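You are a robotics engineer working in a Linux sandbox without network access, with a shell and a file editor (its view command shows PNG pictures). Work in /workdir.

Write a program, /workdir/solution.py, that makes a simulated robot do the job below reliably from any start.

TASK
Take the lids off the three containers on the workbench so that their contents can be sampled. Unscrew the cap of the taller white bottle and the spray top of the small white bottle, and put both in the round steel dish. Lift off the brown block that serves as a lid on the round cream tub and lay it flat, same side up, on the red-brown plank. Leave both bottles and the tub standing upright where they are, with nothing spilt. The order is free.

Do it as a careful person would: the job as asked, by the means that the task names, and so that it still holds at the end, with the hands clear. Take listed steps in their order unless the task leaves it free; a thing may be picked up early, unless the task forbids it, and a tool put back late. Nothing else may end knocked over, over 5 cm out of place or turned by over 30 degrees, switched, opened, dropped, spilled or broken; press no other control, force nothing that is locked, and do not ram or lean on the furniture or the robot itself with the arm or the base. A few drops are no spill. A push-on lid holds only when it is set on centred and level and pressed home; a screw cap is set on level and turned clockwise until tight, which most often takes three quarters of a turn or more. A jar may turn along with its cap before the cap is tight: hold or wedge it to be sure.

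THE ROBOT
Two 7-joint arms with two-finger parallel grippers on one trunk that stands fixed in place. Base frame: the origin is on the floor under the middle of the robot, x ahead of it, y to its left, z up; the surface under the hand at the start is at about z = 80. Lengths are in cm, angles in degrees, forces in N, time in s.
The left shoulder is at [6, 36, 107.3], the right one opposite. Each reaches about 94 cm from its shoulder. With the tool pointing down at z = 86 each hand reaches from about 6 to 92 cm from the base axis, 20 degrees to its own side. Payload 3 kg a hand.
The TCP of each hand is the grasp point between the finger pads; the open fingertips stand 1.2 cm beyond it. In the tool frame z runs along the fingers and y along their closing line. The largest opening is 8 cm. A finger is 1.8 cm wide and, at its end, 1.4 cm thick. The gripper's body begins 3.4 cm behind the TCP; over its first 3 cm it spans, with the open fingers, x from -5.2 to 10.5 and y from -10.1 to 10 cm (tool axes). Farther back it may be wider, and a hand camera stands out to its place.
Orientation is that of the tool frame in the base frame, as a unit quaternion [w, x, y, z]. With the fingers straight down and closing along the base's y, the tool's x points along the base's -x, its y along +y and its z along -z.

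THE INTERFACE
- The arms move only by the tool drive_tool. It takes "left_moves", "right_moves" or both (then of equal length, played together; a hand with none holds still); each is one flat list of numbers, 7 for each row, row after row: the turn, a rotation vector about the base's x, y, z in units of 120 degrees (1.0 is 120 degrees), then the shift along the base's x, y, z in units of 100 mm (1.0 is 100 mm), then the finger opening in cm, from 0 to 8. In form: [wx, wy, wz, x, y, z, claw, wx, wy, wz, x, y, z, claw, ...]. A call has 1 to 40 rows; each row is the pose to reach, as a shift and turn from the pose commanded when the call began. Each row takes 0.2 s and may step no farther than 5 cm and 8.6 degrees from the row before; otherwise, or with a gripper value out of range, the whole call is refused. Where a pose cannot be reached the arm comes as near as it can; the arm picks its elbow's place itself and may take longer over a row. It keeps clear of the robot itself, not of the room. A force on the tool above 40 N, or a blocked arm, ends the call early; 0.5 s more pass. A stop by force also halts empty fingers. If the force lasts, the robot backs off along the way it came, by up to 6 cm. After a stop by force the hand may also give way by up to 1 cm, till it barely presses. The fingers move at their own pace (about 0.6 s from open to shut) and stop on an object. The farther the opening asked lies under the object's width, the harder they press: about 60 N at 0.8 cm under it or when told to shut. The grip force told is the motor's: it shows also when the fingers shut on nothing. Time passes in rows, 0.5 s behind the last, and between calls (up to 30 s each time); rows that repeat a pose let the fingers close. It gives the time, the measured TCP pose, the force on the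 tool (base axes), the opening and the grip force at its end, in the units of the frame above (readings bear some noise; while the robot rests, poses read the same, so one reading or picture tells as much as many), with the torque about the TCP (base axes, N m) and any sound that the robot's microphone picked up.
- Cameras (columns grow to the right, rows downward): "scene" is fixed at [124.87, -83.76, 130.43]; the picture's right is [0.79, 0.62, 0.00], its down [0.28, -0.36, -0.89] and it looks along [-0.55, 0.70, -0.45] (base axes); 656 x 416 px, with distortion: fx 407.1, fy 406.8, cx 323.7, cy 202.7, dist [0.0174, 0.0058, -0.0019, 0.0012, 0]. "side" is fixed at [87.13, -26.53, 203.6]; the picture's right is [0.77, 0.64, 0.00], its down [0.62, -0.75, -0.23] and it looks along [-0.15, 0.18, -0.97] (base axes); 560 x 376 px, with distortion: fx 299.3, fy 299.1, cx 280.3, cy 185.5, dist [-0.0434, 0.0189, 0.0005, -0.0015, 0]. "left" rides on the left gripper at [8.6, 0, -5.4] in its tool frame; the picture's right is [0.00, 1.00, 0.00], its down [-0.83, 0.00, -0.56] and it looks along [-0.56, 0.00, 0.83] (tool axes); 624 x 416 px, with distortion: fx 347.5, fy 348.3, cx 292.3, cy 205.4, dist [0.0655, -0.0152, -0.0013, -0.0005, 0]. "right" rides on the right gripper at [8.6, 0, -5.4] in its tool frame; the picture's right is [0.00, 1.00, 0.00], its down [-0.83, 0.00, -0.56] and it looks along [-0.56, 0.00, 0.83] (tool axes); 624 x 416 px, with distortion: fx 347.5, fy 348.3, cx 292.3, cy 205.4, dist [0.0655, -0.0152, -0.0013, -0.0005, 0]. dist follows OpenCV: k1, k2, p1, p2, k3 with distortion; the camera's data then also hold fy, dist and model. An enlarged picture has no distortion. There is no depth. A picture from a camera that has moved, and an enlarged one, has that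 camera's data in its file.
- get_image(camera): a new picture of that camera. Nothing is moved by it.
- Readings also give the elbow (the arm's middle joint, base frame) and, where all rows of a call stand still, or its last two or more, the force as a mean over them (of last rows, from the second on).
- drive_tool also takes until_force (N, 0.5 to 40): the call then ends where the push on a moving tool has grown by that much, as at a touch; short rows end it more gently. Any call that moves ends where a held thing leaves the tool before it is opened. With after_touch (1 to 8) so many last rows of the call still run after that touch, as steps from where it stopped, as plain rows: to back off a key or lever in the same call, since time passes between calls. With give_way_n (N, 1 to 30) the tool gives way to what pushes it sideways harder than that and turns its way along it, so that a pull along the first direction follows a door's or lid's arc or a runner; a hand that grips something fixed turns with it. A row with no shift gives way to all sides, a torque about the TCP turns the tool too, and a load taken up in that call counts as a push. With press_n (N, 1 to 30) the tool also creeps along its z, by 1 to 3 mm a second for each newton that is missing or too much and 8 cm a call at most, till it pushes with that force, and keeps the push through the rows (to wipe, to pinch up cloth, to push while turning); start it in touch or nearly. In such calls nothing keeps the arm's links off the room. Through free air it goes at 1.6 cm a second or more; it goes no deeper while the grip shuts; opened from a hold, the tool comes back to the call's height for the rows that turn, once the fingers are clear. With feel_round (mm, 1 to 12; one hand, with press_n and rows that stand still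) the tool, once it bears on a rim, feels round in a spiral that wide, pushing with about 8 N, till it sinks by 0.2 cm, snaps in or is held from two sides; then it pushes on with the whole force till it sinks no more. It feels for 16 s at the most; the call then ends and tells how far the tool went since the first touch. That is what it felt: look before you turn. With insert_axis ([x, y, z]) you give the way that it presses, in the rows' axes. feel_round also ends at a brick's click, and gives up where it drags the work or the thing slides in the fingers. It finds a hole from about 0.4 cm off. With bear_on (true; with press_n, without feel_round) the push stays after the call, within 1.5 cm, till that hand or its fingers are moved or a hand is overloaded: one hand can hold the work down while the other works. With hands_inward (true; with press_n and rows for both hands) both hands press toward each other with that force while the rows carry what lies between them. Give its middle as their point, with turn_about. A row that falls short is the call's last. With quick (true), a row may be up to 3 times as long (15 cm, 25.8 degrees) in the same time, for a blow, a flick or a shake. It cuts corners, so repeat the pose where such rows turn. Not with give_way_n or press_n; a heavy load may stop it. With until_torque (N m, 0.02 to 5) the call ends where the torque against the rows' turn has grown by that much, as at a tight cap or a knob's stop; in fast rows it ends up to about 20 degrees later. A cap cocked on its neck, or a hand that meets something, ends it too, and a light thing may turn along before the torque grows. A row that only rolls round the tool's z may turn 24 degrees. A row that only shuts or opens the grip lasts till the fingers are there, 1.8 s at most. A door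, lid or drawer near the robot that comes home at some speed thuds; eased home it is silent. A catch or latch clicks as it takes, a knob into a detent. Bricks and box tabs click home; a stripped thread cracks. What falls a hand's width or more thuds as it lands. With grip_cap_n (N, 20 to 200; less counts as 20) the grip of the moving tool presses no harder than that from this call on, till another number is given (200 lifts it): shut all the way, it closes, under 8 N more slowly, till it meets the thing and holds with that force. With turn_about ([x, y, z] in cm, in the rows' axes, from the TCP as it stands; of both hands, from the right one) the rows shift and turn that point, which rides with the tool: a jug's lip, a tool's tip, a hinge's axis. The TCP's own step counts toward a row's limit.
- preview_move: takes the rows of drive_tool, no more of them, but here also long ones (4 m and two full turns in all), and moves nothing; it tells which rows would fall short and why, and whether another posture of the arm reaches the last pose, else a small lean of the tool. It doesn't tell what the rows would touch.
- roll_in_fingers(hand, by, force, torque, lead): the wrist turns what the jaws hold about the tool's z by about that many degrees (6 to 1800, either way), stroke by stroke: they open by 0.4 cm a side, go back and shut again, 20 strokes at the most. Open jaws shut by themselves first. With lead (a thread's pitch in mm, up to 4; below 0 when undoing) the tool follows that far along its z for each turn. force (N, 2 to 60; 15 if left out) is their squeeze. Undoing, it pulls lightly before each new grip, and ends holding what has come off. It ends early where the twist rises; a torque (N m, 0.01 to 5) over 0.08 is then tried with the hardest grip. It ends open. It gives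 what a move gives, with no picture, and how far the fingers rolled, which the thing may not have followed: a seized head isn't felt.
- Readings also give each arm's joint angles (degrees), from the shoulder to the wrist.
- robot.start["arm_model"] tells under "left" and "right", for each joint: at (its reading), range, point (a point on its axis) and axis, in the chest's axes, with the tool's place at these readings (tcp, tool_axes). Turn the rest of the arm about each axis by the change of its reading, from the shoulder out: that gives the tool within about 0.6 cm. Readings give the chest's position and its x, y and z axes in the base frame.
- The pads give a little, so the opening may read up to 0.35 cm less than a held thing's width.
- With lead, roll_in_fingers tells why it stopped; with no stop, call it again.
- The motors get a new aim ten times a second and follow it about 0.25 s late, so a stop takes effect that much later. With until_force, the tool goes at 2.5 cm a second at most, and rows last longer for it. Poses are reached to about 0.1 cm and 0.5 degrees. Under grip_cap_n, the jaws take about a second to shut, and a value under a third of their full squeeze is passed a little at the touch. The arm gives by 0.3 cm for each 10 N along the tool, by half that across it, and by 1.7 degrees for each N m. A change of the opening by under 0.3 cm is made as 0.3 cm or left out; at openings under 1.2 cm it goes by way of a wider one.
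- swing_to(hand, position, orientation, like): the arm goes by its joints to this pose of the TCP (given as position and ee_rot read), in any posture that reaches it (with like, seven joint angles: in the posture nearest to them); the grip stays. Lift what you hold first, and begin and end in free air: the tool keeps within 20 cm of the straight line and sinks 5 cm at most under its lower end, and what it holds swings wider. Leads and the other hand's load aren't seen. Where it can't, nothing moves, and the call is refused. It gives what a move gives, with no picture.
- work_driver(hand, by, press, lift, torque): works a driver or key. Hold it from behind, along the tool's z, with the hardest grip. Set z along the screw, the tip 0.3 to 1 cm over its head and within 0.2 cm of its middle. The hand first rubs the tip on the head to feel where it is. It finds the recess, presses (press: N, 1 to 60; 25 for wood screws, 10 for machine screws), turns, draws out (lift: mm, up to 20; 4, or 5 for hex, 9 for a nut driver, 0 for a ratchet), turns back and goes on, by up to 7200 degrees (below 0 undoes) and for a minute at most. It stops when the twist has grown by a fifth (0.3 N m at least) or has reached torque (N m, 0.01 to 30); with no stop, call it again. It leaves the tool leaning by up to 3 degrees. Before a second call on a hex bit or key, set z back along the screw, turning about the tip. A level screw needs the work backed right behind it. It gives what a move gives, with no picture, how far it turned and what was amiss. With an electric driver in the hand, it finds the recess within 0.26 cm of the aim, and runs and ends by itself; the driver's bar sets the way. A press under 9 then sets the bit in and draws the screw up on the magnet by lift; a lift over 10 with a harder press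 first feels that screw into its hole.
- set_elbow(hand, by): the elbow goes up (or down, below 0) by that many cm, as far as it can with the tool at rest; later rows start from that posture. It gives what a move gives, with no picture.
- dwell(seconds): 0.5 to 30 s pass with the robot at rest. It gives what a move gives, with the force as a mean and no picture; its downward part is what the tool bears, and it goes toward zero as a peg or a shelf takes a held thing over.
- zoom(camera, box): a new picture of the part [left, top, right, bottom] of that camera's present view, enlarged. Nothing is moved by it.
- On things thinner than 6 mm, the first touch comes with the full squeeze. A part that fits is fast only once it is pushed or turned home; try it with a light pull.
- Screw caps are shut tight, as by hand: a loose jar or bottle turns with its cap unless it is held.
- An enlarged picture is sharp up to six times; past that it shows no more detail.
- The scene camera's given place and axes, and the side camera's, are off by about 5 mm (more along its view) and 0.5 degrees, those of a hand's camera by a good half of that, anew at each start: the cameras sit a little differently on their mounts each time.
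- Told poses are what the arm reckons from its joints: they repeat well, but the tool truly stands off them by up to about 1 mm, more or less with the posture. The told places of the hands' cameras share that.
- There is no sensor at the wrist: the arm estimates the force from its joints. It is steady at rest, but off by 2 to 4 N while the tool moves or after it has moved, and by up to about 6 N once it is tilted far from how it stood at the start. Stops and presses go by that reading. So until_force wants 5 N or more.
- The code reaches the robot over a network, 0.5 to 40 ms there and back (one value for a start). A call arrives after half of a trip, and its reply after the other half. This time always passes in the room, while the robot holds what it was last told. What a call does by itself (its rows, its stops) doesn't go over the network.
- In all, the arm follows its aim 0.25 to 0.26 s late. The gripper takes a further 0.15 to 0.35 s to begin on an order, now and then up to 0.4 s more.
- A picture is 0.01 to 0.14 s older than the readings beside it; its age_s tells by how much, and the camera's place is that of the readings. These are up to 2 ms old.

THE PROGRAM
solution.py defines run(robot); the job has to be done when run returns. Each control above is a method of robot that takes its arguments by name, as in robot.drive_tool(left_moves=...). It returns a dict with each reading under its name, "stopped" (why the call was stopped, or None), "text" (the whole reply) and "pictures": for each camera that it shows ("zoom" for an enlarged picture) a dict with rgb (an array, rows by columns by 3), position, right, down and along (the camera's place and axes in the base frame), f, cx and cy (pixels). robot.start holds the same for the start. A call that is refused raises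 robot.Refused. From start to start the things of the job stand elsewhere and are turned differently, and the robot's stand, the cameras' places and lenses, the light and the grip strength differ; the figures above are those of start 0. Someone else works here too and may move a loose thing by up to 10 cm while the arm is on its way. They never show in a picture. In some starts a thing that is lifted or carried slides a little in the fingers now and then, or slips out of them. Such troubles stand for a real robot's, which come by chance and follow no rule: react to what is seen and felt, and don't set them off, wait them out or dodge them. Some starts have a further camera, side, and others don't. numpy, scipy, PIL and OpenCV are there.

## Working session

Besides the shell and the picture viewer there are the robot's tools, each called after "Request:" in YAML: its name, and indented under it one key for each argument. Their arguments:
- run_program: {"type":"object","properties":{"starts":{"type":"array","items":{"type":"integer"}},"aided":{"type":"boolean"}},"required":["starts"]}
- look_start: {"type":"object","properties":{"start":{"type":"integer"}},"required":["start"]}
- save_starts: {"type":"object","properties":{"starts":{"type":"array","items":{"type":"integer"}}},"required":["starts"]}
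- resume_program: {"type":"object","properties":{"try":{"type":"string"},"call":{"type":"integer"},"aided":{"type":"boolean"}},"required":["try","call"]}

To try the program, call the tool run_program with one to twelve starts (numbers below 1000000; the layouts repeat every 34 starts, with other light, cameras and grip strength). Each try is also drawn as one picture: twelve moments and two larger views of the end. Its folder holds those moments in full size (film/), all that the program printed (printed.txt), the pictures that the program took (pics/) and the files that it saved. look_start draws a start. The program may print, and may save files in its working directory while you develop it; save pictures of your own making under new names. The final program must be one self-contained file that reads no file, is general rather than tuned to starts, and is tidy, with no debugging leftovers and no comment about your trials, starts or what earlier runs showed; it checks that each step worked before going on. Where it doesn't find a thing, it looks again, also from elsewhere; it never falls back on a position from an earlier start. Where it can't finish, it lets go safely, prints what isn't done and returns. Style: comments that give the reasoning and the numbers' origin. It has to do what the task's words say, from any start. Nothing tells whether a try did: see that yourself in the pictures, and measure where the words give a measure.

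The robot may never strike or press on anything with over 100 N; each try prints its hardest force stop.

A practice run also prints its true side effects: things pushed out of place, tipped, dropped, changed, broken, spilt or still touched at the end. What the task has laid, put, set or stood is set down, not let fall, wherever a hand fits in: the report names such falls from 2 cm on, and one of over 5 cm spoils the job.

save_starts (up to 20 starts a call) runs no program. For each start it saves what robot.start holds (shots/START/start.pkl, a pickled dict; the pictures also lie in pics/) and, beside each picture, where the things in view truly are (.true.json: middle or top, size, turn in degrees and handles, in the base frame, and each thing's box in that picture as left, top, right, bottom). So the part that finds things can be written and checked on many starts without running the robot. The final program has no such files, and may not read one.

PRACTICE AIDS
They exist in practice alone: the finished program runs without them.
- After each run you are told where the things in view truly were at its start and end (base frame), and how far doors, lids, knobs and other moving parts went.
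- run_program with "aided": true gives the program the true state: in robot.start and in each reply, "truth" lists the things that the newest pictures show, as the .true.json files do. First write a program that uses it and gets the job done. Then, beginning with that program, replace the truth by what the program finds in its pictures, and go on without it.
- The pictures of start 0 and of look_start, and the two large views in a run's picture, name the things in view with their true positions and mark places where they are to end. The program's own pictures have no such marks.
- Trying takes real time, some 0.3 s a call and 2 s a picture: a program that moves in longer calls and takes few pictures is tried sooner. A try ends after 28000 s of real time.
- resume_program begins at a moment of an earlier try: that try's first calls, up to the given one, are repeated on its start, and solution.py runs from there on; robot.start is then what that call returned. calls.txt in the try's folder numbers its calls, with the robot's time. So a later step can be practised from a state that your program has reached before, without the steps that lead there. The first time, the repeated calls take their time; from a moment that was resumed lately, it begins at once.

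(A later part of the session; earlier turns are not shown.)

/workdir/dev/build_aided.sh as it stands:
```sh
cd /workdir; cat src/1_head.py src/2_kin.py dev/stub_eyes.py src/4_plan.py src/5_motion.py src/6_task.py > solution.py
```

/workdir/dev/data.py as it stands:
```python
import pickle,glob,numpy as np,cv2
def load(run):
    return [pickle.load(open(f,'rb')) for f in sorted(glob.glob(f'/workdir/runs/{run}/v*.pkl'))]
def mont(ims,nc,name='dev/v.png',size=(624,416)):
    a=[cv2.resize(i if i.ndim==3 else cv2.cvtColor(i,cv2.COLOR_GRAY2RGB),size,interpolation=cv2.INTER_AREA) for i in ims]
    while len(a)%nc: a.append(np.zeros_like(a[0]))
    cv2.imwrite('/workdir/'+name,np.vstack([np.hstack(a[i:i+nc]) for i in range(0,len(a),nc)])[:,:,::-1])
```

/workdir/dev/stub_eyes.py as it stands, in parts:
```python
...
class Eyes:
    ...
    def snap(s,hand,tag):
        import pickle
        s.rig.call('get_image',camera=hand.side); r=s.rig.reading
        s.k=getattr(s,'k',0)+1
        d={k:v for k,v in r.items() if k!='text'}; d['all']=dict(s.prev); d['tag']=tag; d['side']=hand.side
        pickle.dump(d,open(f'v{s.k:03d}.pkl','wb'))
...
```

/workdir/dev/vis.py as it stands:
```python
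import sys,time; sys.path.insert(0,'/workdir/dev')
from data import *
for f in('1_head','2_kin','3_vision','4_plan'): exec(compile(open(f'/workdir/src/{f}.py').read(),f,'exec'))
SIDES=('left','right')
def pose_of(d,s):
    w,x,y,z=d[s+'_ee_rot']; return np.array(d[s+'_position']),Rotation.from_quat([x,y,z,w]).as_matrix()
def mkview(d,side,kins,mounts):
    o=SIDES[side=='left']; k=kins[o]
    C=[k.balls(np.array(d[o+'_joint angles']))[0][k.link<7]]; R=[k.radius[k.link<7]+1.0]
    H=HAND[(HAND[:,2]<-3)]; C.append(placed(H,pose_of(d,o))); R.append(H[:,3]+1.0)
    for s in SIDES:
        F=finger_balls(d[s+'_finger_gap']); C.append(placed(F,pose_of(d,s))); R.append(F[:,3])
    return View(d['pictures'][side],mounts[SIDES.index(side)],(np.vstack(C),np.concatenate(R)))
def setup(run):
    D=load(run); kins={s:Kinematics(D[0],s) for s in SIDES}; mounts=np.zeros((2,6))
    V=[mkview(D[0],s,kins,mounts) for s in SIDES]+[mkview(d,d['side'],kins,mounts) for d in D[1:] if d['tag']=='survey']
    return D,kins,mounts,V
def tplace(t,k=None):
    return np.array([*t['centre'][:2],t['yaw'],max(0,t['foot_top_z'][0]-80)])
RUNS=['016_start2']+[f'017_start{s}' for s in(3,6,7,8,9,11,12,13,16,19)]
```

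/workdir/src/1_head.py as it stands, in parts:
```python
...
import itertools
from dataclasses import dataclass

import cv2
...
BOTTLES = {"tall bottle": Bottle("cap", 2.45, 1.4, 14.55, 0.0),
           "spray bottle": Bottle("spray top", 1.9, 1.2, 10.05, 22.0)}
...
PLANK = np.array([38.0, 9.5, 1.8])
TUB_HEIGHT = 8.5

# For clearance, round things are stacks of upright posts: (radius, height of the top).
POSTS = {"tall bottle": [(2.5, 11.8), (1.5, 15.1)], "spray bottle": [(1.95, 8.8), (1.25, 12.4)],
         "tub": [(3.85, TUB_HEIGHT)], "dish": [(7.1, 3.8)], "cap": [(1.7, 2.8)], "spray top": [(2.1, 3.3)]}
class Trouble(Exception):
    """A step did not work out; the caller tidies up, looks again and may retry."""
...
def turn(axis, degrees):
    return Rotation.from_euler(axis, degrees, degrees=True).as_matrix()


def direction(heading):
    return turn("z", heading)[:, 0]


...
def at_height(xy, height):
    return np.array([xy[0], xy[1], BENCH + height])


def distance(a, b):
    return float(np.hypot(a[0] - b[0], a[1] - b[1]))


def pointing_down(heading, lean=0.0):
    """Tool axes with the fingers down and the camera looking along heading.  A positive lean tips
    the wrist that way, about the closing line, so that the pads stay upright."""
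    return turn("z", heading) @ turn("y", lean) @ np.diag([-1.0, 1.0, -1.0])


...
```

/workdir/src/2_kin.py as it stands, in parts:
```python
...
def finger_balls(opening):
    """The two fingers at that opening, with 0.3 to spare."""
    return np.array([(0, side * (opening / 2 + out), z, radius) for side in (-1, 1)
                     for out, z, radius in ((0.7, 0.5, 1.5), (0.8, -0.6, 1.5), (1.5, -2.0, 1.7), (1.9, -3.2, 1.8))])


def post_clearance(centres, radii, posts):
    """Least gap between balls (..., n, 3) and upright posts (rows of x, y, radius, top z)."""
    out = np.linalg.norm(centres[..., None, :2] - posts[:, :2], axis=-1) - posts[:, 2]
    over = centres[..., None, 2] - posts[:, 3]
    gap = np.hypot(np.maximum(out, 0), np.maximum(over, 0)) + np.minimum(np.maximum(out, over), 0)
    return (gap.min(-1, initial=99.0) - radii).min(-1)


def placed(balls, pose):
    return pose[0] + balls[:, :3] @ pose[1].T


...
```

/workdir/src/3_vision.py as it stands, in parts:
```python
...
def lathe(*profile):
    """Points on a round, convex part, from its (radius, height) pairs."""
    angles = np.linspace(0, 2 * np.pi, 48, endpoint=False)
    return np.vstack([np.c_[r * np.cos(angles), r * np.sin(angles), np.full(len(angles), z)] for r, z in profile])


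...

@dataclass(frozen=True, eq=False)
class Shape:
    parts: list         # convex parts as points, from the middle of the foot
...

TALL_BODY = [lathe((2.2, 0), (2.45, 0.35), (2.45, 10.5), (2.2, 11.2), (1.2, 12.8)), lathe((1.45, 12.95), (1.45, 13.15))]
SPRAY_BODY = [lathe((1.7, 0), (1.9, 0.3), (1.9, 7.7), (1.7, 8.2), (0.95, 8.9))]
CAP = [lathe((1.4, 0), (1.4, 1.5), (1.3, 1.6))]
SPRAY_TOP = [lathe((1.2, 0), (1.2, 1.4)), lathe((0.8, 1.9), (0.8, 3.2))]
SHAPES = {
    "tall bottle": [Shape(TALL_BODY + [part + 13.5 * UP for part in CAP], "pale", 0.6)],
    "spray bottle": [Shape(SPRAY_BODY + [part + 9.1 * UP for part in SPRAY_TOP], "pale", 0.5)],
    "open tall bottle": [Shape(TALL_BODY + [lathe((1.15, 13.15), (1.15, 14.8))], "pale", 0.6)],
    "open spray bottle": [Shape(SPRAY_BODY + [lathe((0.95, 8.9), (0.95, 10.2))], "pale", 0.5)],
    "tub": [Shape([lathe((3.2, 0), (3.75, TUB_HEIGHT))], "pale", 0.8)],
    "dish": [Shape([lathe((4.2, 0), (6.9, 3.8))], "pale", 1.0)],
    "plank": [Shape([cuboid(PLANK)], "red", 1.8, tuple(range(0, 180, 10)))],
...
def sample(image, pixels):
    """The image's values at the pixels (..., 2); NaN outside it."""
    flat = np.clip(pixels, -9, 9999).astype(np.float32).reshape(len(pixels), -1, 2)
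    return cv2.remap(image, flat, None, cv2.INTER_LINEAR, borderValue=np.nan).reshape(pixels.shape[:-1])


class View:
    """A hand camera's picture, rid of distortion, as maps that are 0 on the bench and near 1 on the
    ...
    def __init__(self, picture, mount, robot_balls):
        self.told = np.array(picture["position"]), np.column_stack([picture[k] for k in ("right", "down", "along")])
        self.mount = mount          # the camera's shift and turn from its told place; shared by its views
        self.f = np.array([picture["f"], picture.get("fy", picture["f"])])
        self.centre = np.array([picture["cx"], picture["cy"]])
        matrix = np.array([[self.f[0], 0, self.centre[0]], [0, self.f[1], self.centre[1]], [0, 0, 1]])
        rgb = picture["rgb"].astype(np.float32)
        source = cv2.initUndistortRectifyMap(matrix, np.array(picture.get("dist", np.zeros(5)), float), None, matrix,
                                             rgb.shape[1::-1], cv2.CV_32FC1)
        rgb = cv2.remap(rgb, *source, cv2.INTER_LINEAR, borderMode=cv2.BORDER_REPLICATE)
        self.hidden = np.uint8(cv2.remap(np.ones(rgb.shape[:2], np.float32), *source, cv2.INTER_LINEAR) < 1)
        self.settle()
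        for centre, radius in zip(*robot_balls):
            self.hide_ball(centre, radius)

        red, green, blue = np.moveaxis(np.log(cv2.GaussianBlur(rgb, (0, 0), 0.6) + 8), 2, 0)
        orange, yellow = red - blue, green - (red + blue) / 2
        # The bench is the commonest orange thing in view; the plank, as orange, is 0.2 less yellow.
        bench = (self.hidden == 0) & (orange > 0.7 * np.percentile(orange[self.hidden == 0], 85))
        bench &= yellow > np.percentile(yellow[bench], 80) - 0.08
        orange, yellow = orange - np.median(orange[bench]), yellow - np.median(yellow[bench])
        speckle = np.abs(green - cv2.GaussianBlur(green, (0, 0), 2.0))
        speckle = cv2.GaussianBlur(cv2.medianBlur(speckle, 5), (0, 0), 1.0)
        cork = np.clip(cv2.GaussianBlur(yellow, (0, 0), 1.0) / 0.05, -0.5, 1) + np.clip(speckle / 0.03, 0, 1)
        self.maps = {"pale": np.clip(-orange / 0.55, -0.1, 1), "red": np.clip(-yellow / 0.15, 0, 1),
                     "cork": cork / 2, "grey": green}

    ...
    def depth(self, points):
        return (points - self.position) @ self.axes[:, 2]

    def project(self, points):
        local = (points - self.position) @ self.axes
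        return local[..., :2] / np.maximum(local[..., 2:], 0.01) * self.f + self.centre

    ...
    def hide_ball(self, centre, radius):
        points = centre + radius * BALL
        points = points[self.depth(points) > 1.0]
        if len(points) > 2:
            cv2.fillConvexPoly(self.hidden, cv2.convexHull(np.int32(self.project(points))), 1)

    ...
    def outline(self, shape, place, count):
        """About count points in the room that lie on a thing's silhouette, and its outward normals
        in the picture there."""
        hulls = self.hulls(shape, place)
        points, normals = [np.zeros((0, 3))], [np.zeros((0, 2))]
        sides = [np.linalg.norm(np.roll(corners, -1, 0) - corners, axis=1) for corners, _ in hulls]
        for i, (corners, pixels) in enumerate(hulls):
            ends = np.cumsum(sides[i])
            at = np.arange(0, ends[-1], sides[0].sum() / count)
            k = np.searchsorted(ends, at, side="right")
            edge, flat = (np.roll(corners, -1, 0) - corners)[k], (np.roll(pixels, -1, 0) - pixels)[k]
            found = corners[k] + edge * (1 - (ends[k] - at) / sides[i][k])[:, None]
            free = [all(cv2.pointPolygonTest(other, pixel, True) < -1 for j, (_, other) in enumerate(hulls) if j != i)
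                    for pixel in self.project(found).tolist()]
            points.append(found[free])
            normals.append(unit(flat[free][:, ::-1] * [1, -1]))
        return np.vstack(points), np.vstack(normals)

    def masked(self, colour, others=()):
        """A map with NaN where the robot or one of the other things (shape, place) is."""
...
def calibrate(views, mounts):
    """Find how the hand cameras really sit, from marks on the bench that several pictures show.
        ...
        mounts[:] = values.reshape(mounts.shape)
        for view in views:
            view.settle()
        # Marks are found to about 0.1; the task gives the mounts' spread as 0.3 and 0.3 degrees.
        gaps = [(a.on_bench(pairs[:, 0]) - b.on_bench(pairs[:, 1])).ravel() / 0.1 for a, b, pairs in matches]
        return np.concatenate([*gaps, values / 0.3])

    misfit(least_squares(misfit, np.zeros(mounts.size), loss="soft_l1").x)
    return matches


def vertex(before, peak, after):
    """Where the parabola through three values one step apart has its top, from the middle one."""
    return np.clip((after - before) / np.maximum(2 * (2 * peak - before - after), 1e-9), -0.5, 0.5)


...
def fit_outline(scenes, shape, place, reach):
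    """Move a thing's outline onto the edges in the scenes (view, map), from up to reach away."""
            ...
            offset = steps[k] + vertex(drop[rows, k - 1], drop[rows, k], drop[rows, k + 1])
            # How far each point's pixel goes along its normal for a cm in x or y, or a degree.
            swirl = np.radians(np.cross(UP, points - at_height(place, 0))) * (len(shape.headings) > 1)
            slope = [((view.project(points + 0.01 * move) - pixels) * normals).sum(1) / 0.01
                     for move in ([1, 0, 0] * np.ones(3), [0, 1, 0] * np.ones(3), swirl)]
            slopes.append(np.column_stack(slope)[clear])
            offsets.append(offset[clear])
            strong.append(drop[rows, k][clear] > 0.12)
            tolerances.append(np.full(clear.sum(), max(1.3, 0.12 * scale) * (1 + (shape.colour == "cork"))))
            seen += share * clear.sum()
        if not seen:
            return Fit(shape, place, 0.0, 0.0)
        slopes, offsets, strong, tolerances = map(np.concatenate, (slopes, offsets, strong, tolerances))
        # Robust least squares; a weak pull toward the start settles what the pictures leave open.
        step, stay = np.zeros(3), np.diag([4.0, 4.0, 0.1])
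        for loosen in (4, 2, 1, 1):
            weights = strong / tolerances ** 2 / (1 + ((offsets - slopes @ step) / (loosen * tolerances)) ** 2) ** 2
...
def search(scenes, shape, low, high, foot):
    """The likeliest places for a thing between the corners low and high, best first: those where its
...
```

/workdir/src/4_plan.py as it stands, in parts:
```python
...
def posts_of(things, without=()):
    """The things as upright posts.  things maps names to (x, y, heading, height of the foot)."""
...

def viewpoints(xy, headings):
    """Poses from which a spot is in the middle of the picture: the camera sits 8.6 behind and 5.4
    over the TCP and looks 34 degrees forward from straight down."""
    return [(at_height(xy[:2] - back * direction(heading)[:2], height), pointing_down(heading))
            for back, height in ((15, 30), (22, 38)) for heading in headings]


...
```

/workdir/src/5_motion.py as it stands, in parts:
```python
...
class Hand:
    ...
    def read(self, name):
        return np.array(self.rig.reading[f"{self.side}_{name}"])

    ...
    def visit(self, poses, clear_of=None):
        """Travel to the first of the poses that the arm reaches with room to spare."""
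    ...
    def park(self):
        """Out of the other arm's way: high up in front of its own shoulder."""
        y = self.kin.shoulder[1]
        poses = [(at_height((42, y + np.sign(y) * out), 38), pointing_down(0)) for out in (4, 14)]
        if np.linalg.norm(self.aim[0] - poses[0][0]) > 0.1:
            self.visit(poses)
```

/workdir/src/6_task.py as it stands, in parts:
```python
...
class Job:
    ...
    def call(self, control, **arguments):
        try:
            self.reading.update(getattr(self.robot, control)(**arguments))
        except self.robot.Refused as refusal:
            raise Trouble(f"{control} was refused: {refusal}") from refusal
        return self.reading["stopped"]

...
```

View /workdir/dev/v.png

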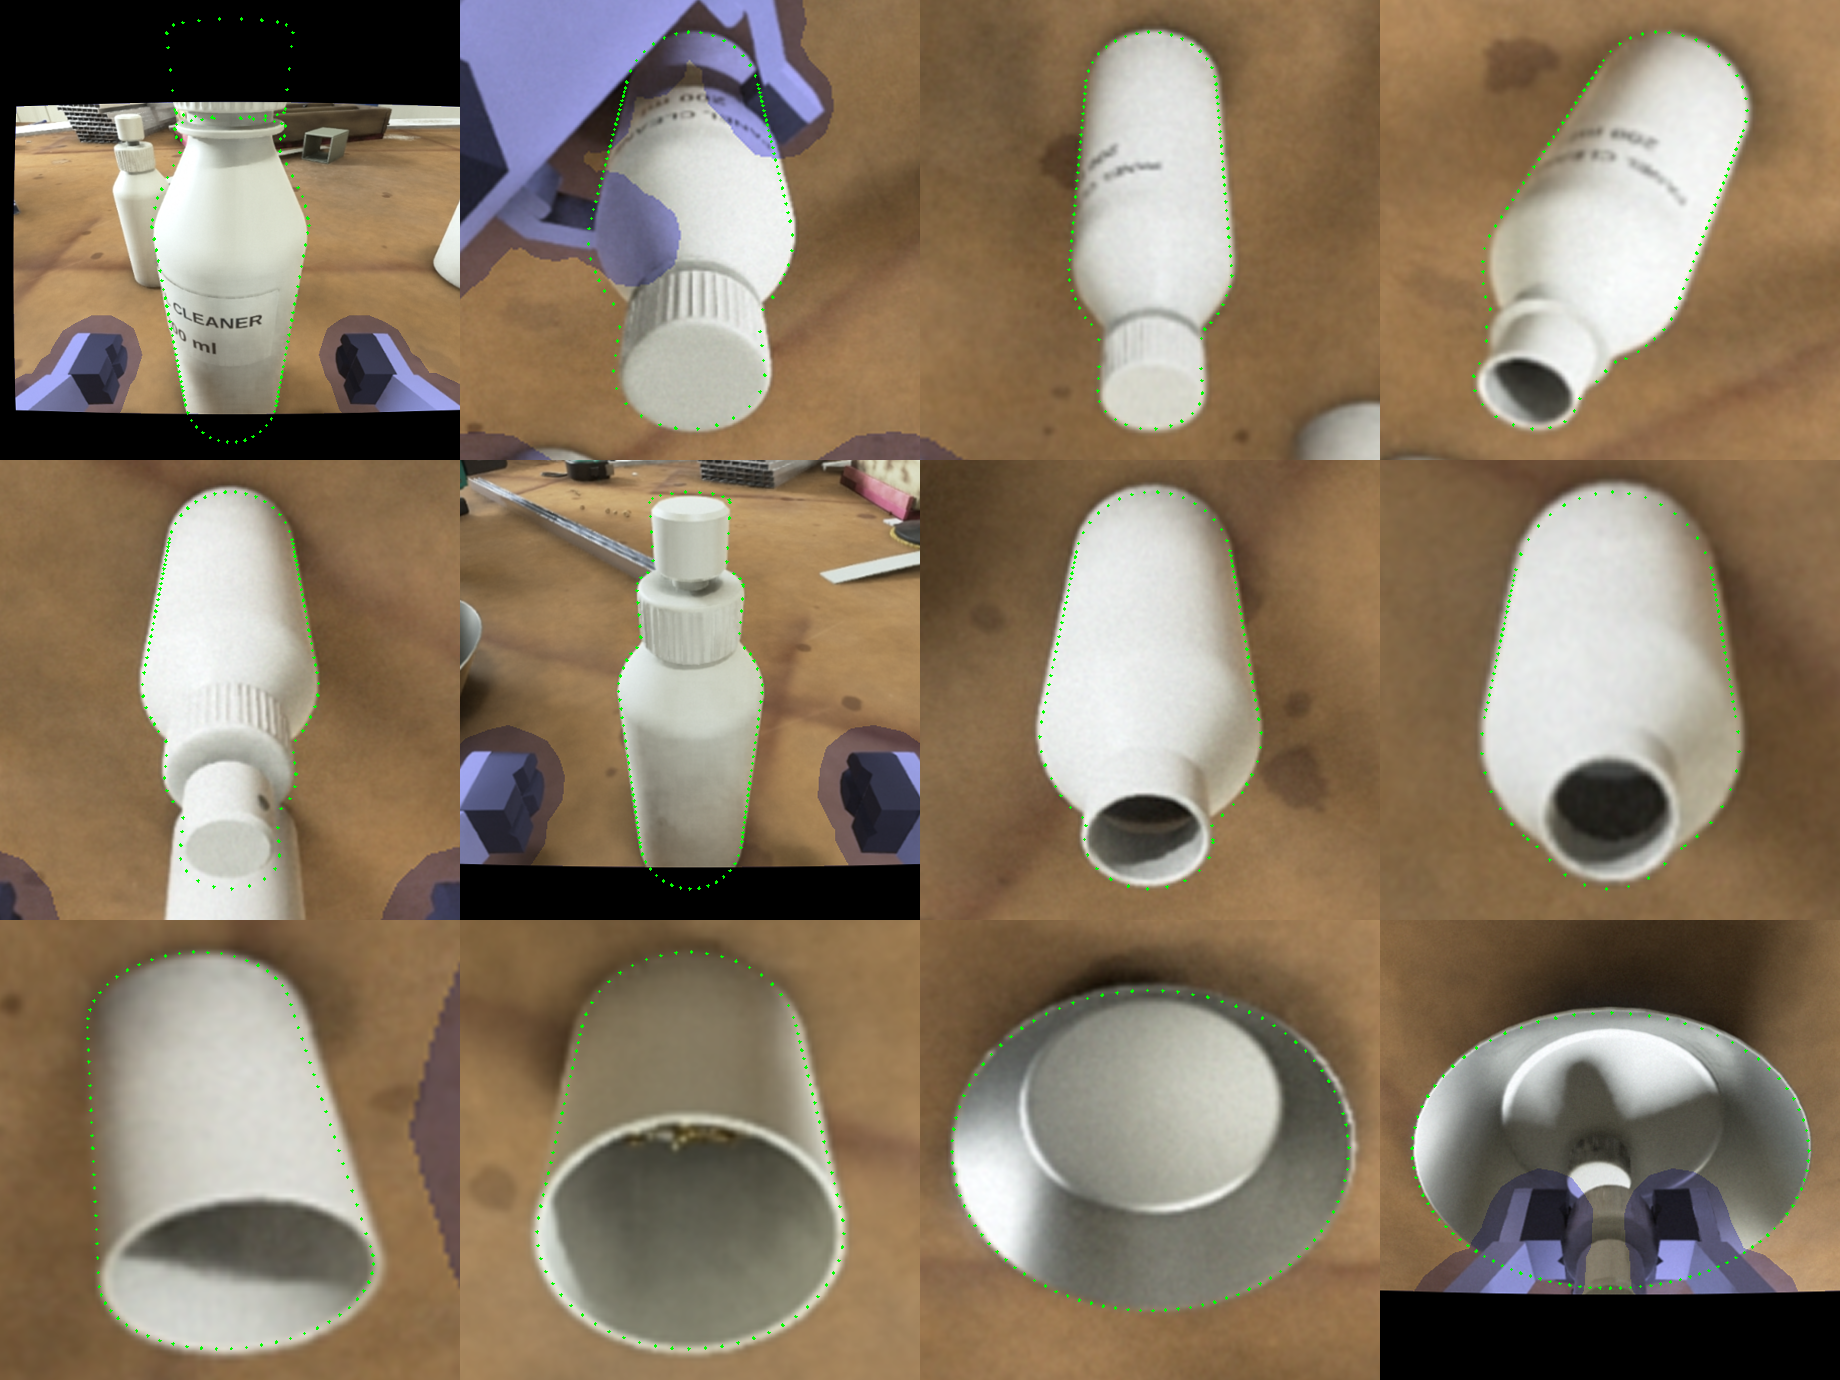

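```bash
cd /workdir && python - <<'E'
p='src/3_vision.py'; s=open(p).read()
s=s.replace("lathe((2.2, 0), (2.45, 0.35), (2.45, 10.5), (2.2, 11.2), (1.2, 12.8)), lathe((1.45, 12.95), (1.45, 13.15))","lathe((2.25, 0), (2.45, 0.25), (2.45, 10.4), (1.15, 12.7)), lathe((1.35, 12.95), (1.35, 13.15))")
s=s.replace("lathe((1.7, 0), (1.9, 0.3), (1.9, 7.7), (1.7, 8.2), (0.95, 8.9))","lathe((1.8, 0), (1.9, 0.15), (1.9, 7.7), (0.95, 8.9))")
s=s.replace("lathe((1.2, 0), (1.2, 1.4)), lathe((0.8, 1.9), (0.8, 3.2))","lathe((1.2, 0), (1.2, 1.25), (1.05, 1.4)), lathe((0.78, 1.8), (0.78, 3.0), (0.65, 3.15))")
s=s.replace("lathe((3.2, 0), (3.75, TUB_HEIGHT))","lathe((3.35, 0), (3.82, TUB_HEIGHT))").replace("(6.9, 3.8)","(7.0, 3.8)")
open(p,'w').write(s)
E
cd dev && cat > v3.py <<'E'
from vis import *
import collections
R=collections.defaultdict(list); E=collections.defaultdict(list)
for run in RUNS:
    D,kins,mounts,V=setup(run); calibrate(V,mounts)
    for i,d in enumerate(D[7:],7):
        k=d['tag']; A=d['all']
        if k not in('tall bottle','spray bottle','dish','tub','block','plank'): continue
        def shp(k):
            lid={'tall bottle':'cap','spray bottle':'spray top'}.get(k)
            return SHAPES['open '+k if lid and distance(A[lid]['centre'],A[k]['centre'])>1 else k][0]
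        v=mkview(d,d['side'],kins,mounts); sh=shp(k); n=[a for a,b in SHAPES.items() if b[0] is sh][0]
        sc=[(v,v.masked(sh.colour,[(shp(o),tplace(A[o])) for o in('tall bottle','spray bottle','dish','tub','block') if o!=k and not(k=='block' and o=='tub')]))]
        f=fit_outline(sc,sh,tplace(A[k])+[.3,-.3,0,0],1.2); e=f.place-tplace(A[k])
        E[n].append((*e[:3],f.support,f.seen))
        if np.hypot(*e[:2])>0.4 or f.support<0.6: print(run,i,d['side'],n,e[:3].round(2),round(f.support,2),round(f.seen,2))
        pts,nm=v.outline(sh,f.place,100); px=v.project(pts); st=np.arange(-8,9)
        pr=sample(sc[0][1],px[:,None]+st[:,None]*nm[:,None]); dr=np.nan_to_num(pr[:,:-2]-pr[:,2:]); kk=1+dr[:,1:-1].argmax(1); r=np.arange(len(kk))
        off=(st[1:-1][kk]+vertex(dr[r,kk-1],dr[r,kk],dr[r,kk+1]))*v.depth(pts)/v.f[0]; ok=dr[r,kk]>0.12
        R[n]+=list(zip(pts[ok,2]-80-f.place[3],off[ok]))
for n in E:
    e=np.array(E[n]); r=np.array(R[n])
    print(n,len(e),'bias',e[:,:3].mean(0).round(2),'sd',e[:,:3].std(0).round(2),'support',np.percentile(e[:,3],[0,10,50]).round(2))
    print('    ',[(float(z),round(float(np.median(r[np.round(r[:,0])==z,1])),2)) for z in np.unique(np.round(r[:,0]))])
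E
python v3.py
```

```text
016_start2 42 right block [ 0.52  0.24 -1.81] 0.99 1.0
017_start3 33 right block [-0.39 -0.11  0.32] 0.98 1.0
017_start7 35 left spray bottle [ 0.3 -0.3  0. ] 0.0 0.0
017_start8 20 left dish [0.12 0.05 0.  ] 0.53 0.66
017_start8 32 left dish [-0.11  0.08  0.  ] 0.5 0.66
017_start8 42 right block [0.45 0.21 0.79] 0.93 1.0
017_start11 24 left dish [0.03 0.05 0.  ] 0.45 0.6
017_start11 42 right block [ 0.41  0.09 -1.76] 0.98 1.0Traceback (most recent call last):
  File "/workdir/dev/v3.py", line 14, in <module>
    f=fit_outline(sc,sh,tplace(A[k])+[.3,-.3,0,0],1.2); e=f.place-tplace(A[k])
  File "3_vision", line 209, in fit_outline
  File "3_vision", line 128, in outline
IndexError: index 52 is out of bounds for axis 0 with size 52
```

```bash
cd /workdir && sed -i 's/at = np.arange(0, ends\[-1\], sides\[0\].sum() \/ count)/at = np.arange(0, ends[-1] - 1e-6, sides[0].sum() \/ count)/' src/3_vision.py && cd dev && python v3.py
```

```text
016_start2 42 right block [ 0.52  0.24 -1.81] 0.99 1.0
017_start3 33 right block [-0.39 -0.11  0.32] 0.98 1.0
017_start6 24 left dish [0.11 0.16 0.  ] 0.58 0.64
017_start7 35 left spray bottle [ 0.3 -0.3  0. ] 0.0 0.0
017_start7 37 left dish [0.03 0.12 0.  ] 0.58 0.72
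017_start8 20 left dish [0.12 0.05 0.  ] 0.53 0.66
017_start8 32 left dish [-0.11  0.08  0.  ] 0.5 0.66
017_start8 42 right block [0.48 0.2  0.83] 0.95 1.0
017_start11 24 left dish [0.03 0.05 0.  ] 0.45 0.6
017_start11 42 right block [ 0.42  0.09 -1.74] 0.98 1.0
017_start13 24 left dish [ 0.03 -0.01  0.  ] 0.55 0.69
017_start16 11 right plank [ 0.3 -0.3  0. ] 0.0 0.0
017_start16 42 right block [-0.59 -0.09 -1.15] 0.97 1.0
plank 22 bias [ 0.17 -0.07  0.02] sd [0.14 0.13 0.4 ] support [0.   0.64 1.  ]
     [(0.0, -0.04), (1.0, -0.09), (2.0, -0.01)]
block 55 bias [-0.02  0.03  0.23] sd [0.2  0.11 0.71] support [0.85 0.96 1.  ]
     [(0.0, -0.0), (1.0, -0.04), (2.0, -0.06), (3.0, -0.03)]
dish 55 bias [-0.11  0.06  0.  ] sd [0.1  0.09 0.  ] support [0.45 0.59 0.94]
     [(4.0, 0.01)]
tall bottle 78 bias [0.06 0.05 0.  ] sd [0.08 0.07 0.  ] support [0.7  0.88 1.  ]
     [(0.0, 0.01), (1.0, 0.04), (2.0, 0.04), (3.0, 0.04), (4.0, 0.04), (5.0, 0.04), (6.0, 0.05), (7.0, 0.06), (8.0, 0.05), (9.0, 0.05), (10.0, 0.0), (11.0, 0.02), (12.0, 0.03), (13.0, 0.03), (14.0, 0.04), (15.0, 0.06)]
spray bottle 84 bias [0.06 0.02 0.  ] sd [0.09 0.1  0.  ] support [0.   0.89 0.99]
     [(0.0, 0.03), (1.0, 0.05), (2.0, 0.06), (3.0, 0.06), (4.0, 0.06), (5.0, 0.06), (6.0, 0.06), (7.0, 0.06), (8.0, 0.06), (9.0, 0.03), (10.0, 0.04), (11.0, 0.02), (12.0, 0.04)]
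open spray bottle 36 bias [0.08 0.04 0.  ] sd [0.05 0.11 0.  ] support [0.86 0.94 0.99]
     [(0.0, 0.04), (1.0, 0.09), (2.0, 0.09), (3.0, 0.08), (4.0, 0.08), (5.0, 0.08), (6.0, 0.07), (7.0, 0.07), (8.0, 0.07), (10.0, 0.05)]
open tall bottle 27 bias [0.04 0.06 0.  ] sd [0.07 0.06 0.  ] support [0.94 0.97 0.99]
     [(0.0, 0.01), (1.0, 0.07), (2.0, 0.06), (3.0, 0.07), (4.0, 0.06), (5.0, 0.05), (6.0, 0.05), (7.0, 0.05), (8.0, 0.06), (9.0, 0.04), (10.0, 0.0), (11.0, 0.03), (12.0, 0.05), (13.0, 0.08), (14.0, -0.01), (15.0, 0.01)]
tub 11 bias [0.09 0.11 0.  ] sd [0.06 0.06 0.  ] support [0.95 0.96 0.97]
     [(0.0, 0.03), (1.0, 0.11), (2.0, 0.12), (3.0, 0.09), (4.0, 0.09), (5.0, 0.08), (6.0, -0.22), (7.0, 0.02), (8.0, 0.02)]
```

```bash
cd /workdir/dev && cat > v4.py <<'E'
from v2 import *
D,kins,mounts,V=setup('017_start7'); calibrate(V,mounts); ims=[]
for i in (32,33,34,35,36):
    d=D[i]; v=mkview(d,d['side'],kins,mounts); im=d['pictures'][d['side']]['rgb'].copy(); im[v.hidden>0]=im[v.hidden>0]*[.7,.7,1]; ims.append(im); print(i,d['tag'],d['left_position'],d['right_position'])
mont(ims,3,size=(468,312))
E
python v4.py
```

```text
32 spray bottle [58.89, 51.22, 109.94] [58.41, 33.83, 103.04]
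33 spray bottle [58.86, 51.21, 109.97] [58.4, 33.74, 97.07]
34 spray bottle [58.87, 51.22, 109.96] [58.49, 33.77, 85.92]
35 spray bottle [58.91, 36.21, 103.01] [58.87, 36.2, 85.89]
36 spray bottle [58.91, 36.16, 94.62] [58.86, 36.2, 85.89]
```

View /workdir/dev/v.png

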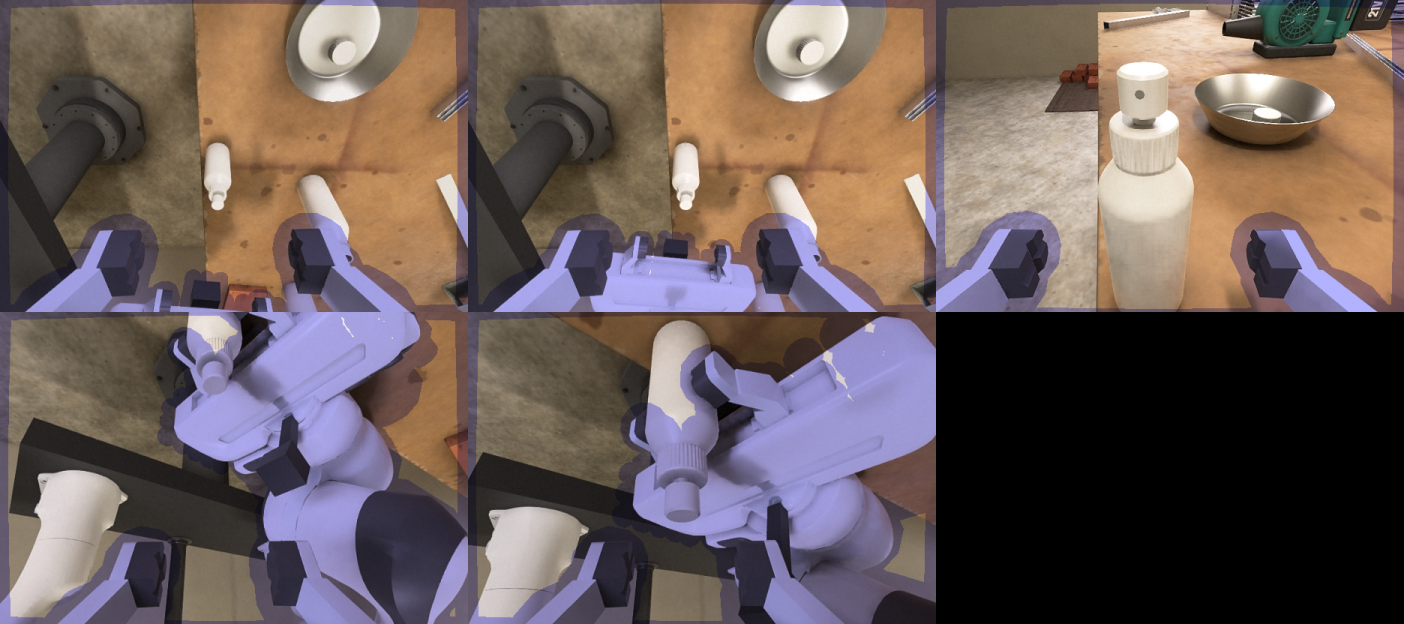

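```bash
cd /workdir && python - <<'E'
p='src/3_vision.py'; s=open(p).read()
s=s.replace('max(1.3, 0.12 * scale) * (1 + (shape.colour == "cork"))','max(1.3, 0.22 * shape.slack * scale) + (shape.colour == "cork")')
s=s.replace("    return matches\n","    return matches  #dev\n")
open(p,'w').write(s)
p='src/1_head.py'; s=open(p).read()
s=s.replace("from dataclasses import dataclass\n","from dataclasses import dataclass, replace\n").replace("TUB_HEIGHT = 8.5\n","TUB_HEIGHT = 8.5\nDISH_FLOOR = 0.4    # its height over the bench, felt by setting things down\nTOPS = [bottle.lid for bottle in BOTTLES.values()]\n")
open(p,'w').write(s)
E
cat > src/3b_eyes.py <<'E'


# ---------------------------------------------------------------- finding things

WORKSPACE = np.array([[42.0, -62.0], [98.0, 80.0]])     # the part of the bench that the arms reach
MOVED = 0.8         # a thing found this far from where it was has been moved; fits are good to 0.3
SURE = 0.6          # support of a good fit; a thing's outline laid on another thing gets less than 0.5

# Spots that each hand looks at, and from which heading.  Together they cover the workspace from
# several sides, which the cameras' calibration needs too.
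SURVEY = {"left": [((66, 48), 30), ((68, 28), -35), ((66, 18), -90)],
          "right": [((72, -34), -30), ((73, -24), 25), ((72, -12), 70)]}


class Eyes:
    """Keeps job.things true to what the hand cameras see."""

    def __init__(self, job):
        self.job, self.things = job, job.things
        self.mounts = np.zeros((2, 6))
        self.lies = {}              # name: the one of its shapes in which it was found
        self.overview = []          # the survey's views

    def view_of(self, hand, picture):
        other = self.job.other(hand)
        centres, radii = other.balls
        arm = other.kin.link < 7
        # The other arm's links and hand with 1 to spare, and all four fingers.
        balls = [np.c_[centres[arm], radii[arm] + 1], np.c_[placed(HAND, other.pose), HAND[:, 3] + 1][HAND[:, 2] < -3]]
        for either in (hand, other):
            fingers = finger_balls(either.read("finger_gap"))
            balls.append(np.c_[placed(fingers, either.pose), fingers[:, 3]])
        return View(picture, self.mounts[int(hand.side == "right")], np.vstack(balls))

    def snap(self, hand):
        self.job.call("get_image", camera=hand.side)
        return self.view_of(hand, self.job.reading["pictures"][hand.side])

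    def shapes(self, name):
        return SHAPES["open " + name if name in self.job.opened else name]

    def shape(self, name):
        return self.lies.get(name) or self.shapes(name)[0]

    def scenes(self, views, name, colour):
        """The views with the other things blanked out: they hide this one, or have its colour.
        What it stands on or in does neither."""
        under = {"block": ("tub", "plank"), "cap": ("dish", "plank"), "spray top": ("dish", "plank")}.get(name, ("plank",))
        others = [(self.shape(key), place) for key, place in self.things.items() if key != name and key not in under]
        return [(view, view.masked(colour, others)) for view in views]

    def haunts(self, name):
        """How and where a thing may lie, as (shape, height of its foot, corners of the area)."""
        def round_about(key, reach):
            return self.things[key][:2] + [[-reach], [reach]]

        shapes = self.shapes(name)
        haunts = [(shape, 0.0, WORKSPACE) for shape in shapes]
        if name == "block":
            haunts += [(shapes[0], foot, round_about(key, reach)) for key, foot, reach in
                       (("tub", TUB_HEIGHT, 4), ("plank", PLANK[2], 19)) if key in self.things]
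        if name in TOPS and "dish" in self.things:
            # The steel is as pale as the tops: there they show by light and shade only.
            haunts += [(replace(shape, colour="grey"), DISH_FLOOR, round_about("dish", 3.5)) for shape in shapes]
        return haunts

    def rests(self, name, place):
        """Whether a thing could be at this place: on what gives its foot that height, and not inside another."""
        if name == "block" and "plank" in self.things and place[3] < TUB_HEIGHT:
            off = np.abs(offset_from(self.things["plank"], place))
            if (off < PLANK[:2] / 2).all() != (place[3] > 0):
                return False
        if name in TOPS and "dish" in self.things:
            out = distance(place, self.things["dish"])
            if out > 3.8 if place[3] > 0 else out < 5.0:
                return False
        solid = [key for key in self.things if key != name and key in (*BOTTLES, "tub")]
        return name == "block" or all(distance(place, self.things[key]) > POSTS[key][0][0] + 0.7 for key in solid)

    def find(self, name, views, area=WORKSPACE, least_seen=1.2):
        """The best fit of a thing within the area, if it is a good one."""
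        fits = []
        for shape, foot, corners in self.haunts(name):
            low, high = np.maximum(corners[0], area[0]), np.minimum(corners[1], area[1])
            if (low < high).all():
                scenes = self.scenes(views, name, shape.colour)
                fits += [fit_outline(scenes, shape, place, 2 * shape.slack) for place in search(scenes, shape, low, high, foot)]
        fits = [fit for fit in fits if fit.seen >= least_seen and self.rests(name, fit.place)]
        best = max(fits, key=lambda fit: fit.support - 0.1 / fit.seen, default=None)
        self.log(name, fits)  #dev
        return best if best and best.support >= (0.4 if name == "tub" else SURE) else None      # the block hides the tub's rim

    def log(self, name, fits):  #dev
        self.last_fits = sorted(fits, key=lambda f: -f.support)  #dev

    def note(self, name, fit):
        if name == "dish" and name in self.things:
            for lid in TOPS:
                if self.job.in_dish(lid):           # goes where the dish goes
                    self.things[lid] = self.things[lid] + np.r_[(fit.place - self.things[name])[:2], 0, 0]
        self.things[name] = fit.place
        if name in TOPS:
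            self.lies[name] = fit.shape
        self.job.lost.discard(name)

    def survey(self):
        """Look the whole bench over, calibrate the cameras and find the things."""
        job = self.job
        views = [self.view_of(hand, job.robot.start["pictures"][hand.side]) for hand in (job.left, job.right)]
        for hand in (job.left, job.right):
            views += self.tour(hand, SURVEY[hand.side], HIGH_VIEWS)
            hand.park()
        calibrate(views, self.mounts)
        self.overview = views
        self.identify(views)

    def identify(self, views):
        # The most distinct things first: once known, they are blanked out for the others.
        names = ("plank", "tall bottle", "dish", "spray bottle", "tub", "block")
        for name in names:
            fit = self.find(name, views)
            if fit:
                self.note(name, fit)
        for name in names:
            if name in self.things:
                shape = self.shape(name)
                self.note(name, fit_outline(self.scenes(views, name, shape.colour), shape, self.things[name], 0.6))
            else:
                self.job.lost.add(name)

    def tour(self, hand, stations, ranges):
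        """A view from each station (spot, heading) that the arm can get to."""
        for spot, heading in stations:
            poses = viewpoints(np.array(spot), (heading,), ranges)
            if hand.reaches(poses):
                hand.visit(poses)
                yield self.snap(hand)

    def hunt(self, name):
        """Seek a lost thing: from several sides of where it last was, then all over the bench."""
        job, views = self.job, []
        last = self.things.get(name)
        rightward = last[1] < -5 if last is not None else name in ("plank", "block", "tub")
        for hand in (job.right, job.left) if rightward else (job.left, job.right):
            job.other(hand).park()
            mirror = 1 if hand is job.left else -1
            near = [] if last is None else [(last[:2], mirror * heading) for heading in (-30, 25, -90, -140)]
            far = [(spot, heading - mirror * 20) for spot, heading in SURVEY[hand.side]]
            for view in self.tour(hand, near + far, HIGH_VIEWS + NEAR_VIEWS):
                views.append(view)
                fit = len(views) >= 2 and self.find(name, views[-4:])
                if fit:
                    return self.note(name, fit)
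        raise Trouble(f"the {name} cannot be found")

    def look(self, hand, need, held=None):
        """One picture: measure the thing that is needed afresh, and see whether the others are still
        in their places.  Gives the view."""
        view = self.snap(hand)
        for name in sorted(self.things, key=lambda key: key != need):
            if name != held and (name == need or name not in TOPS):
                self.follow(view, name, name == need)
        if need in self.job.lost:
            raise Trouble(f"the {need} is not where it was")
        return view

    def follow(self, view, name, needed):
        shape, place = self.shape(name), self.things[name]
        if not needed and view.depth(at_height(place, 0)) > 65:
            return
        scenes = self.scenes([view], name, shape.colour)
        fit = fit_outline(scenes, shape, place, 2 * shape.slack)
        self.log(name, [fit])  #dev
        if fit.seen < (0.15 if needed else 0.6):
            return                                  # out of sight: nothing new is known
        moved = distance(fit.place, place) > MOVED
        if fit.support >= SURE - 0.15 * (needed and not moved):
            if needed or moved and distance(fit.place, place) > 2 * MOVED:
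                self.note(name, fit)
            return
        # Its outline is not there.  The task says that things are moved by 10 at most.
        found = self.find(name, [view], place[:2] + [[-13], [13]], least_seen=0.5)
        if found and (needed or distance(found.place, place) > 2 * MOVED):
            self.note(name, found)
        elif needed or self.is_gone(view, scenes[0][1], shape, place):
            self.job.lost.add(name)

    @staticmethod
    def is_gone(view, image, shape, place):
        """Whether the bench shows where the thing should be."""
        points, _ = view.outline(shape, place, 40)
        inside = sample(image, view.project((points + points.mean(0)) / 2))
        return np.mean(inside < 0.15) > 0.6

    def top_is_on(self, view, name):
        """Whether a bottle that is seen from above ends in a white face, not in a dark opening or thin air."""
        place, (body, *_, top) = self.things[name], SHAPES[name][0].parts
        disc = lathe((0.45, 0))[::4]
        face = view.project(at_height(place, top[:, 2].max()) + disc)
        flank = view.project(at_height(place, 0) + body * [0.5, 0.5, 1])
        white = np.exp(view.maps["grey"]) * view.maps["pale"]
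        self.ratio = np.nanmean(sample(white, face)) / np.nanpercentile(sample(white, flank), 80)  #dev
        return np.nanmean(sample(white, face)) > 0.7 * np.nanpercentile(sample(white, flank), 80)

    def is_bare(self, spot):
        """Whether the survey showed bench all round a spot, but for where the known things stood."""
        ring = at_height(spot, 0) + lathe((2.0, 0), (4.0, 0))[::4]
        shown = [sample(view.masked("pale"), view.project(ring)) < 0.3 for view in self.overview]
        known = post_clearance(ring[:, None], 0.0, posts_of(self.things)) < 1.0
        return bool((np.any(shown, axis=0) | known).all())
E
python - <<'E'
p='/workdir/src/3_vision.py'; s=open(p).read()
s=s.replace('''        for centre, radius in zip(*robot_balls):
            self.hide_ball(centre, radius)''','''        for ball in robot_balls:
            self.hide_ball(ball[:3], ball[3])''')
open(p,'w').write(s)
p='/workdir/src/1_head.py'; s=open(p).read()
s=s.replace('''def pointing_down(''','''def offset_from(origin, place):
    """A place's offset along and across the heading of the place origin."""
    return (np.r_[place[:2] - origin[:2], 0.0] @ turn("z", origin[2]))[:2]


def pointing_down(''')
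open(p,'w').write(s)
p='/workdir/src/4_plan.py'; s=open(p).read()
a=s.index('def viewpoints'); b=s.index('@dataclass\nclass Opening')
s=s[:a]+'''# (TCP short of a spot, TCP height) at which that is in the middle of the picture: the camera sits
# 8.6 behind and 5.4 over the TCP and looks 34 degrees forward from straight down.
NEAR_VIEWS = ((15, 30), (8, 30), (22, 38))
HIGH_VIEWS = ((22, 38), (14, 38))


def viewpoints(xy, headings, ranges=NEAR_VIEWS):
    return [(at_height(xy[:2] - back * direction(heading)[:2], height), pointing_down(heading))
            for back, height in ranges for heading in headings]


'''+s[b:]
open(p,'w').write(s)
p='/workdir/dev/vis.py'; s=open(p).read()
s=s.replace("(np.vstack(C),np.concatenate(R))","np.c_[np.vstack(C),np.concatenate(R)]").replace("'3_vision','4_plan'","'3_vision','4_plan','3b_eyes'")
s+='''
class FakeJob:
    def __init__(s): s.things={}; s.opened=set(); s.lost=set()
    def in_dish(s,lid): return lid in s.things and s.things[lid][3]>0
'''
open(p,'w').write(s)
E
cd dev && cat > v5.py <<'E'
from vis import *
for run in RUNS[int(sys.argv[1])::2]:
    D,kins,mounts,V=setup(run); calibrate(V,mounts); A=D[1]['all']; j=FakeJob(); e=Eyes(j); out=run[4:]
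    for n in ("plank", "tall bottle", "dish", "spray bottle", "tub", "block"):
        t=time.time(); f=e.find(n,V)
        if f: e.note(n,f)
        wrong=[g.support for g in e.last_fits if distance(g.place,A[n]['centre'])>2.5 or abs(g.place[3]-tplace(A[n])[3])>1]
        out+=f" | {n[:5]} "+(f"{distance(f.place,A[n]['centre']):.2f} s{f.support:.2f}" if f else 'NONE')+f" w{max(wrong,default=0):.2f} {time.time()-t:.0f}s"
    print(out,flush=True)
E
python v5.py 0 > o0.txt & python v5.py 1 > o1.txt; wait; cat o0.txt o1.txt
```

```text
start2 | plank 0.02 s1.00 w0.74 2s | tall  0.16 s0.91 w0.29 0s | dish 0.13 s0.89 w0.11 0s | spray 0.18 s0.94 w0.24 1s | tub 0.17 s0.59 w0.28 0s | block 0.03 s0.95 w0.54 2s
start6 | plank 0.10 s0.98 w0.73 2s | tall  0.10 s0.81 w0.30 1s | dish 0.17 s0.88 w0.29 0s | spray 0.10 s0.95 w0.26 1s | tub 0.16 s0.61 w0.11 0s | block 0.08 s0.98 w0.57 2s
start8 | plank 0.09 s1.00 w0.74 3s | tall  0.12 s0.90 w0.31 1s | dish 0.12 s0.97 w0.17 0s | spray 0.08 s0.95 w0.26 1s | tub 0.12 s0.62 w0.09 0s | block 0.06 s0.97 w0.63 2s
start11 | plank 0.18 s1.00 w0.75 2s | tall  0.10 s0.89 w0.33 0s | dish 0.30 s0.95 w0.12 0s | spray 0.13 s0.89 w0.00 1s | tub 0.21 s0.63 w0.28 0s | block 0.08 s0.87 w0.57 2s
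start13 | plank 0.04 s0.93 w0.75 3s | tall  0.08 s0.84 w0.31 1s | dish 0.14 s0.86 w0.11 0s | spray 0.06 s0.87 w0.20 1s | tub 0.02 s0.61 w0.29 0s | block 0.17 s0.95 w0.58 2s
start19 | plank 0.11 s0.98 w0.68 2s | tall  0.14 s0.86 w0.18 1s | dish 0.04 s0.95 w0.21 0s | spray 0.18 s0.94 w0.24 1s | tub 0.19 s0.62 w0.25 0s | block 0.13 s0.98 w0.54 2s
start3 | plank 0.12 s1.00 w0.77 2s | tall  0.01 s0.84 w0.25 0s | dish 0.37 s0.89 w0.27 0s | spray 0.11 s0.89 w0.00 1s | tub 0.06 s0.60 w0.24 0s | block 0.06 s0.83 w0.48 2s
start7 | plank 0.05 s1.00 w0.76 2s | tall  0.04 s0.90 w0.18 1s | dish 0.33 s0.85 w0.21 0s | spray 0.03 s1.00 w0.28 1s | tub 0.07 s0.57 w0.26 0s | block 0.05 s0.91 w0.49 2s
start9 | plank 0.23 s1.00 w0.76 3s | tall  0.19 s0.82 w0.25 1s | dish 0.16 s0.92 w0.25 0s | spray 0.08 s0.96 w0.21 1s | tub 0.21 s0.63 w0.28 0s | block 0.06 s0.88 w0.55 2s
start12 | plank 0.14 s0.96 w0.74 2s | tall  0.16 s0.96 w0.32 0s | dish 0.12 s0.94 w0.09 0s | spray 0.19 s0.93 w0.00 1s | tub 0.13 s0.62 w0.24 0s | block 0.06 s0.96 w0.43 2s
start16 | plank 0.09 s0.98 w0.75 2s | tall  0.31 s0.92 w0.26 0s | dish 0.27 s0.83 w0.10 0s | spray 0.30 s0.93 w0.26 1s | tub 0.37 s0.64 w0.26 0s | block 0.22 s0.91 w0.53 2s
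```

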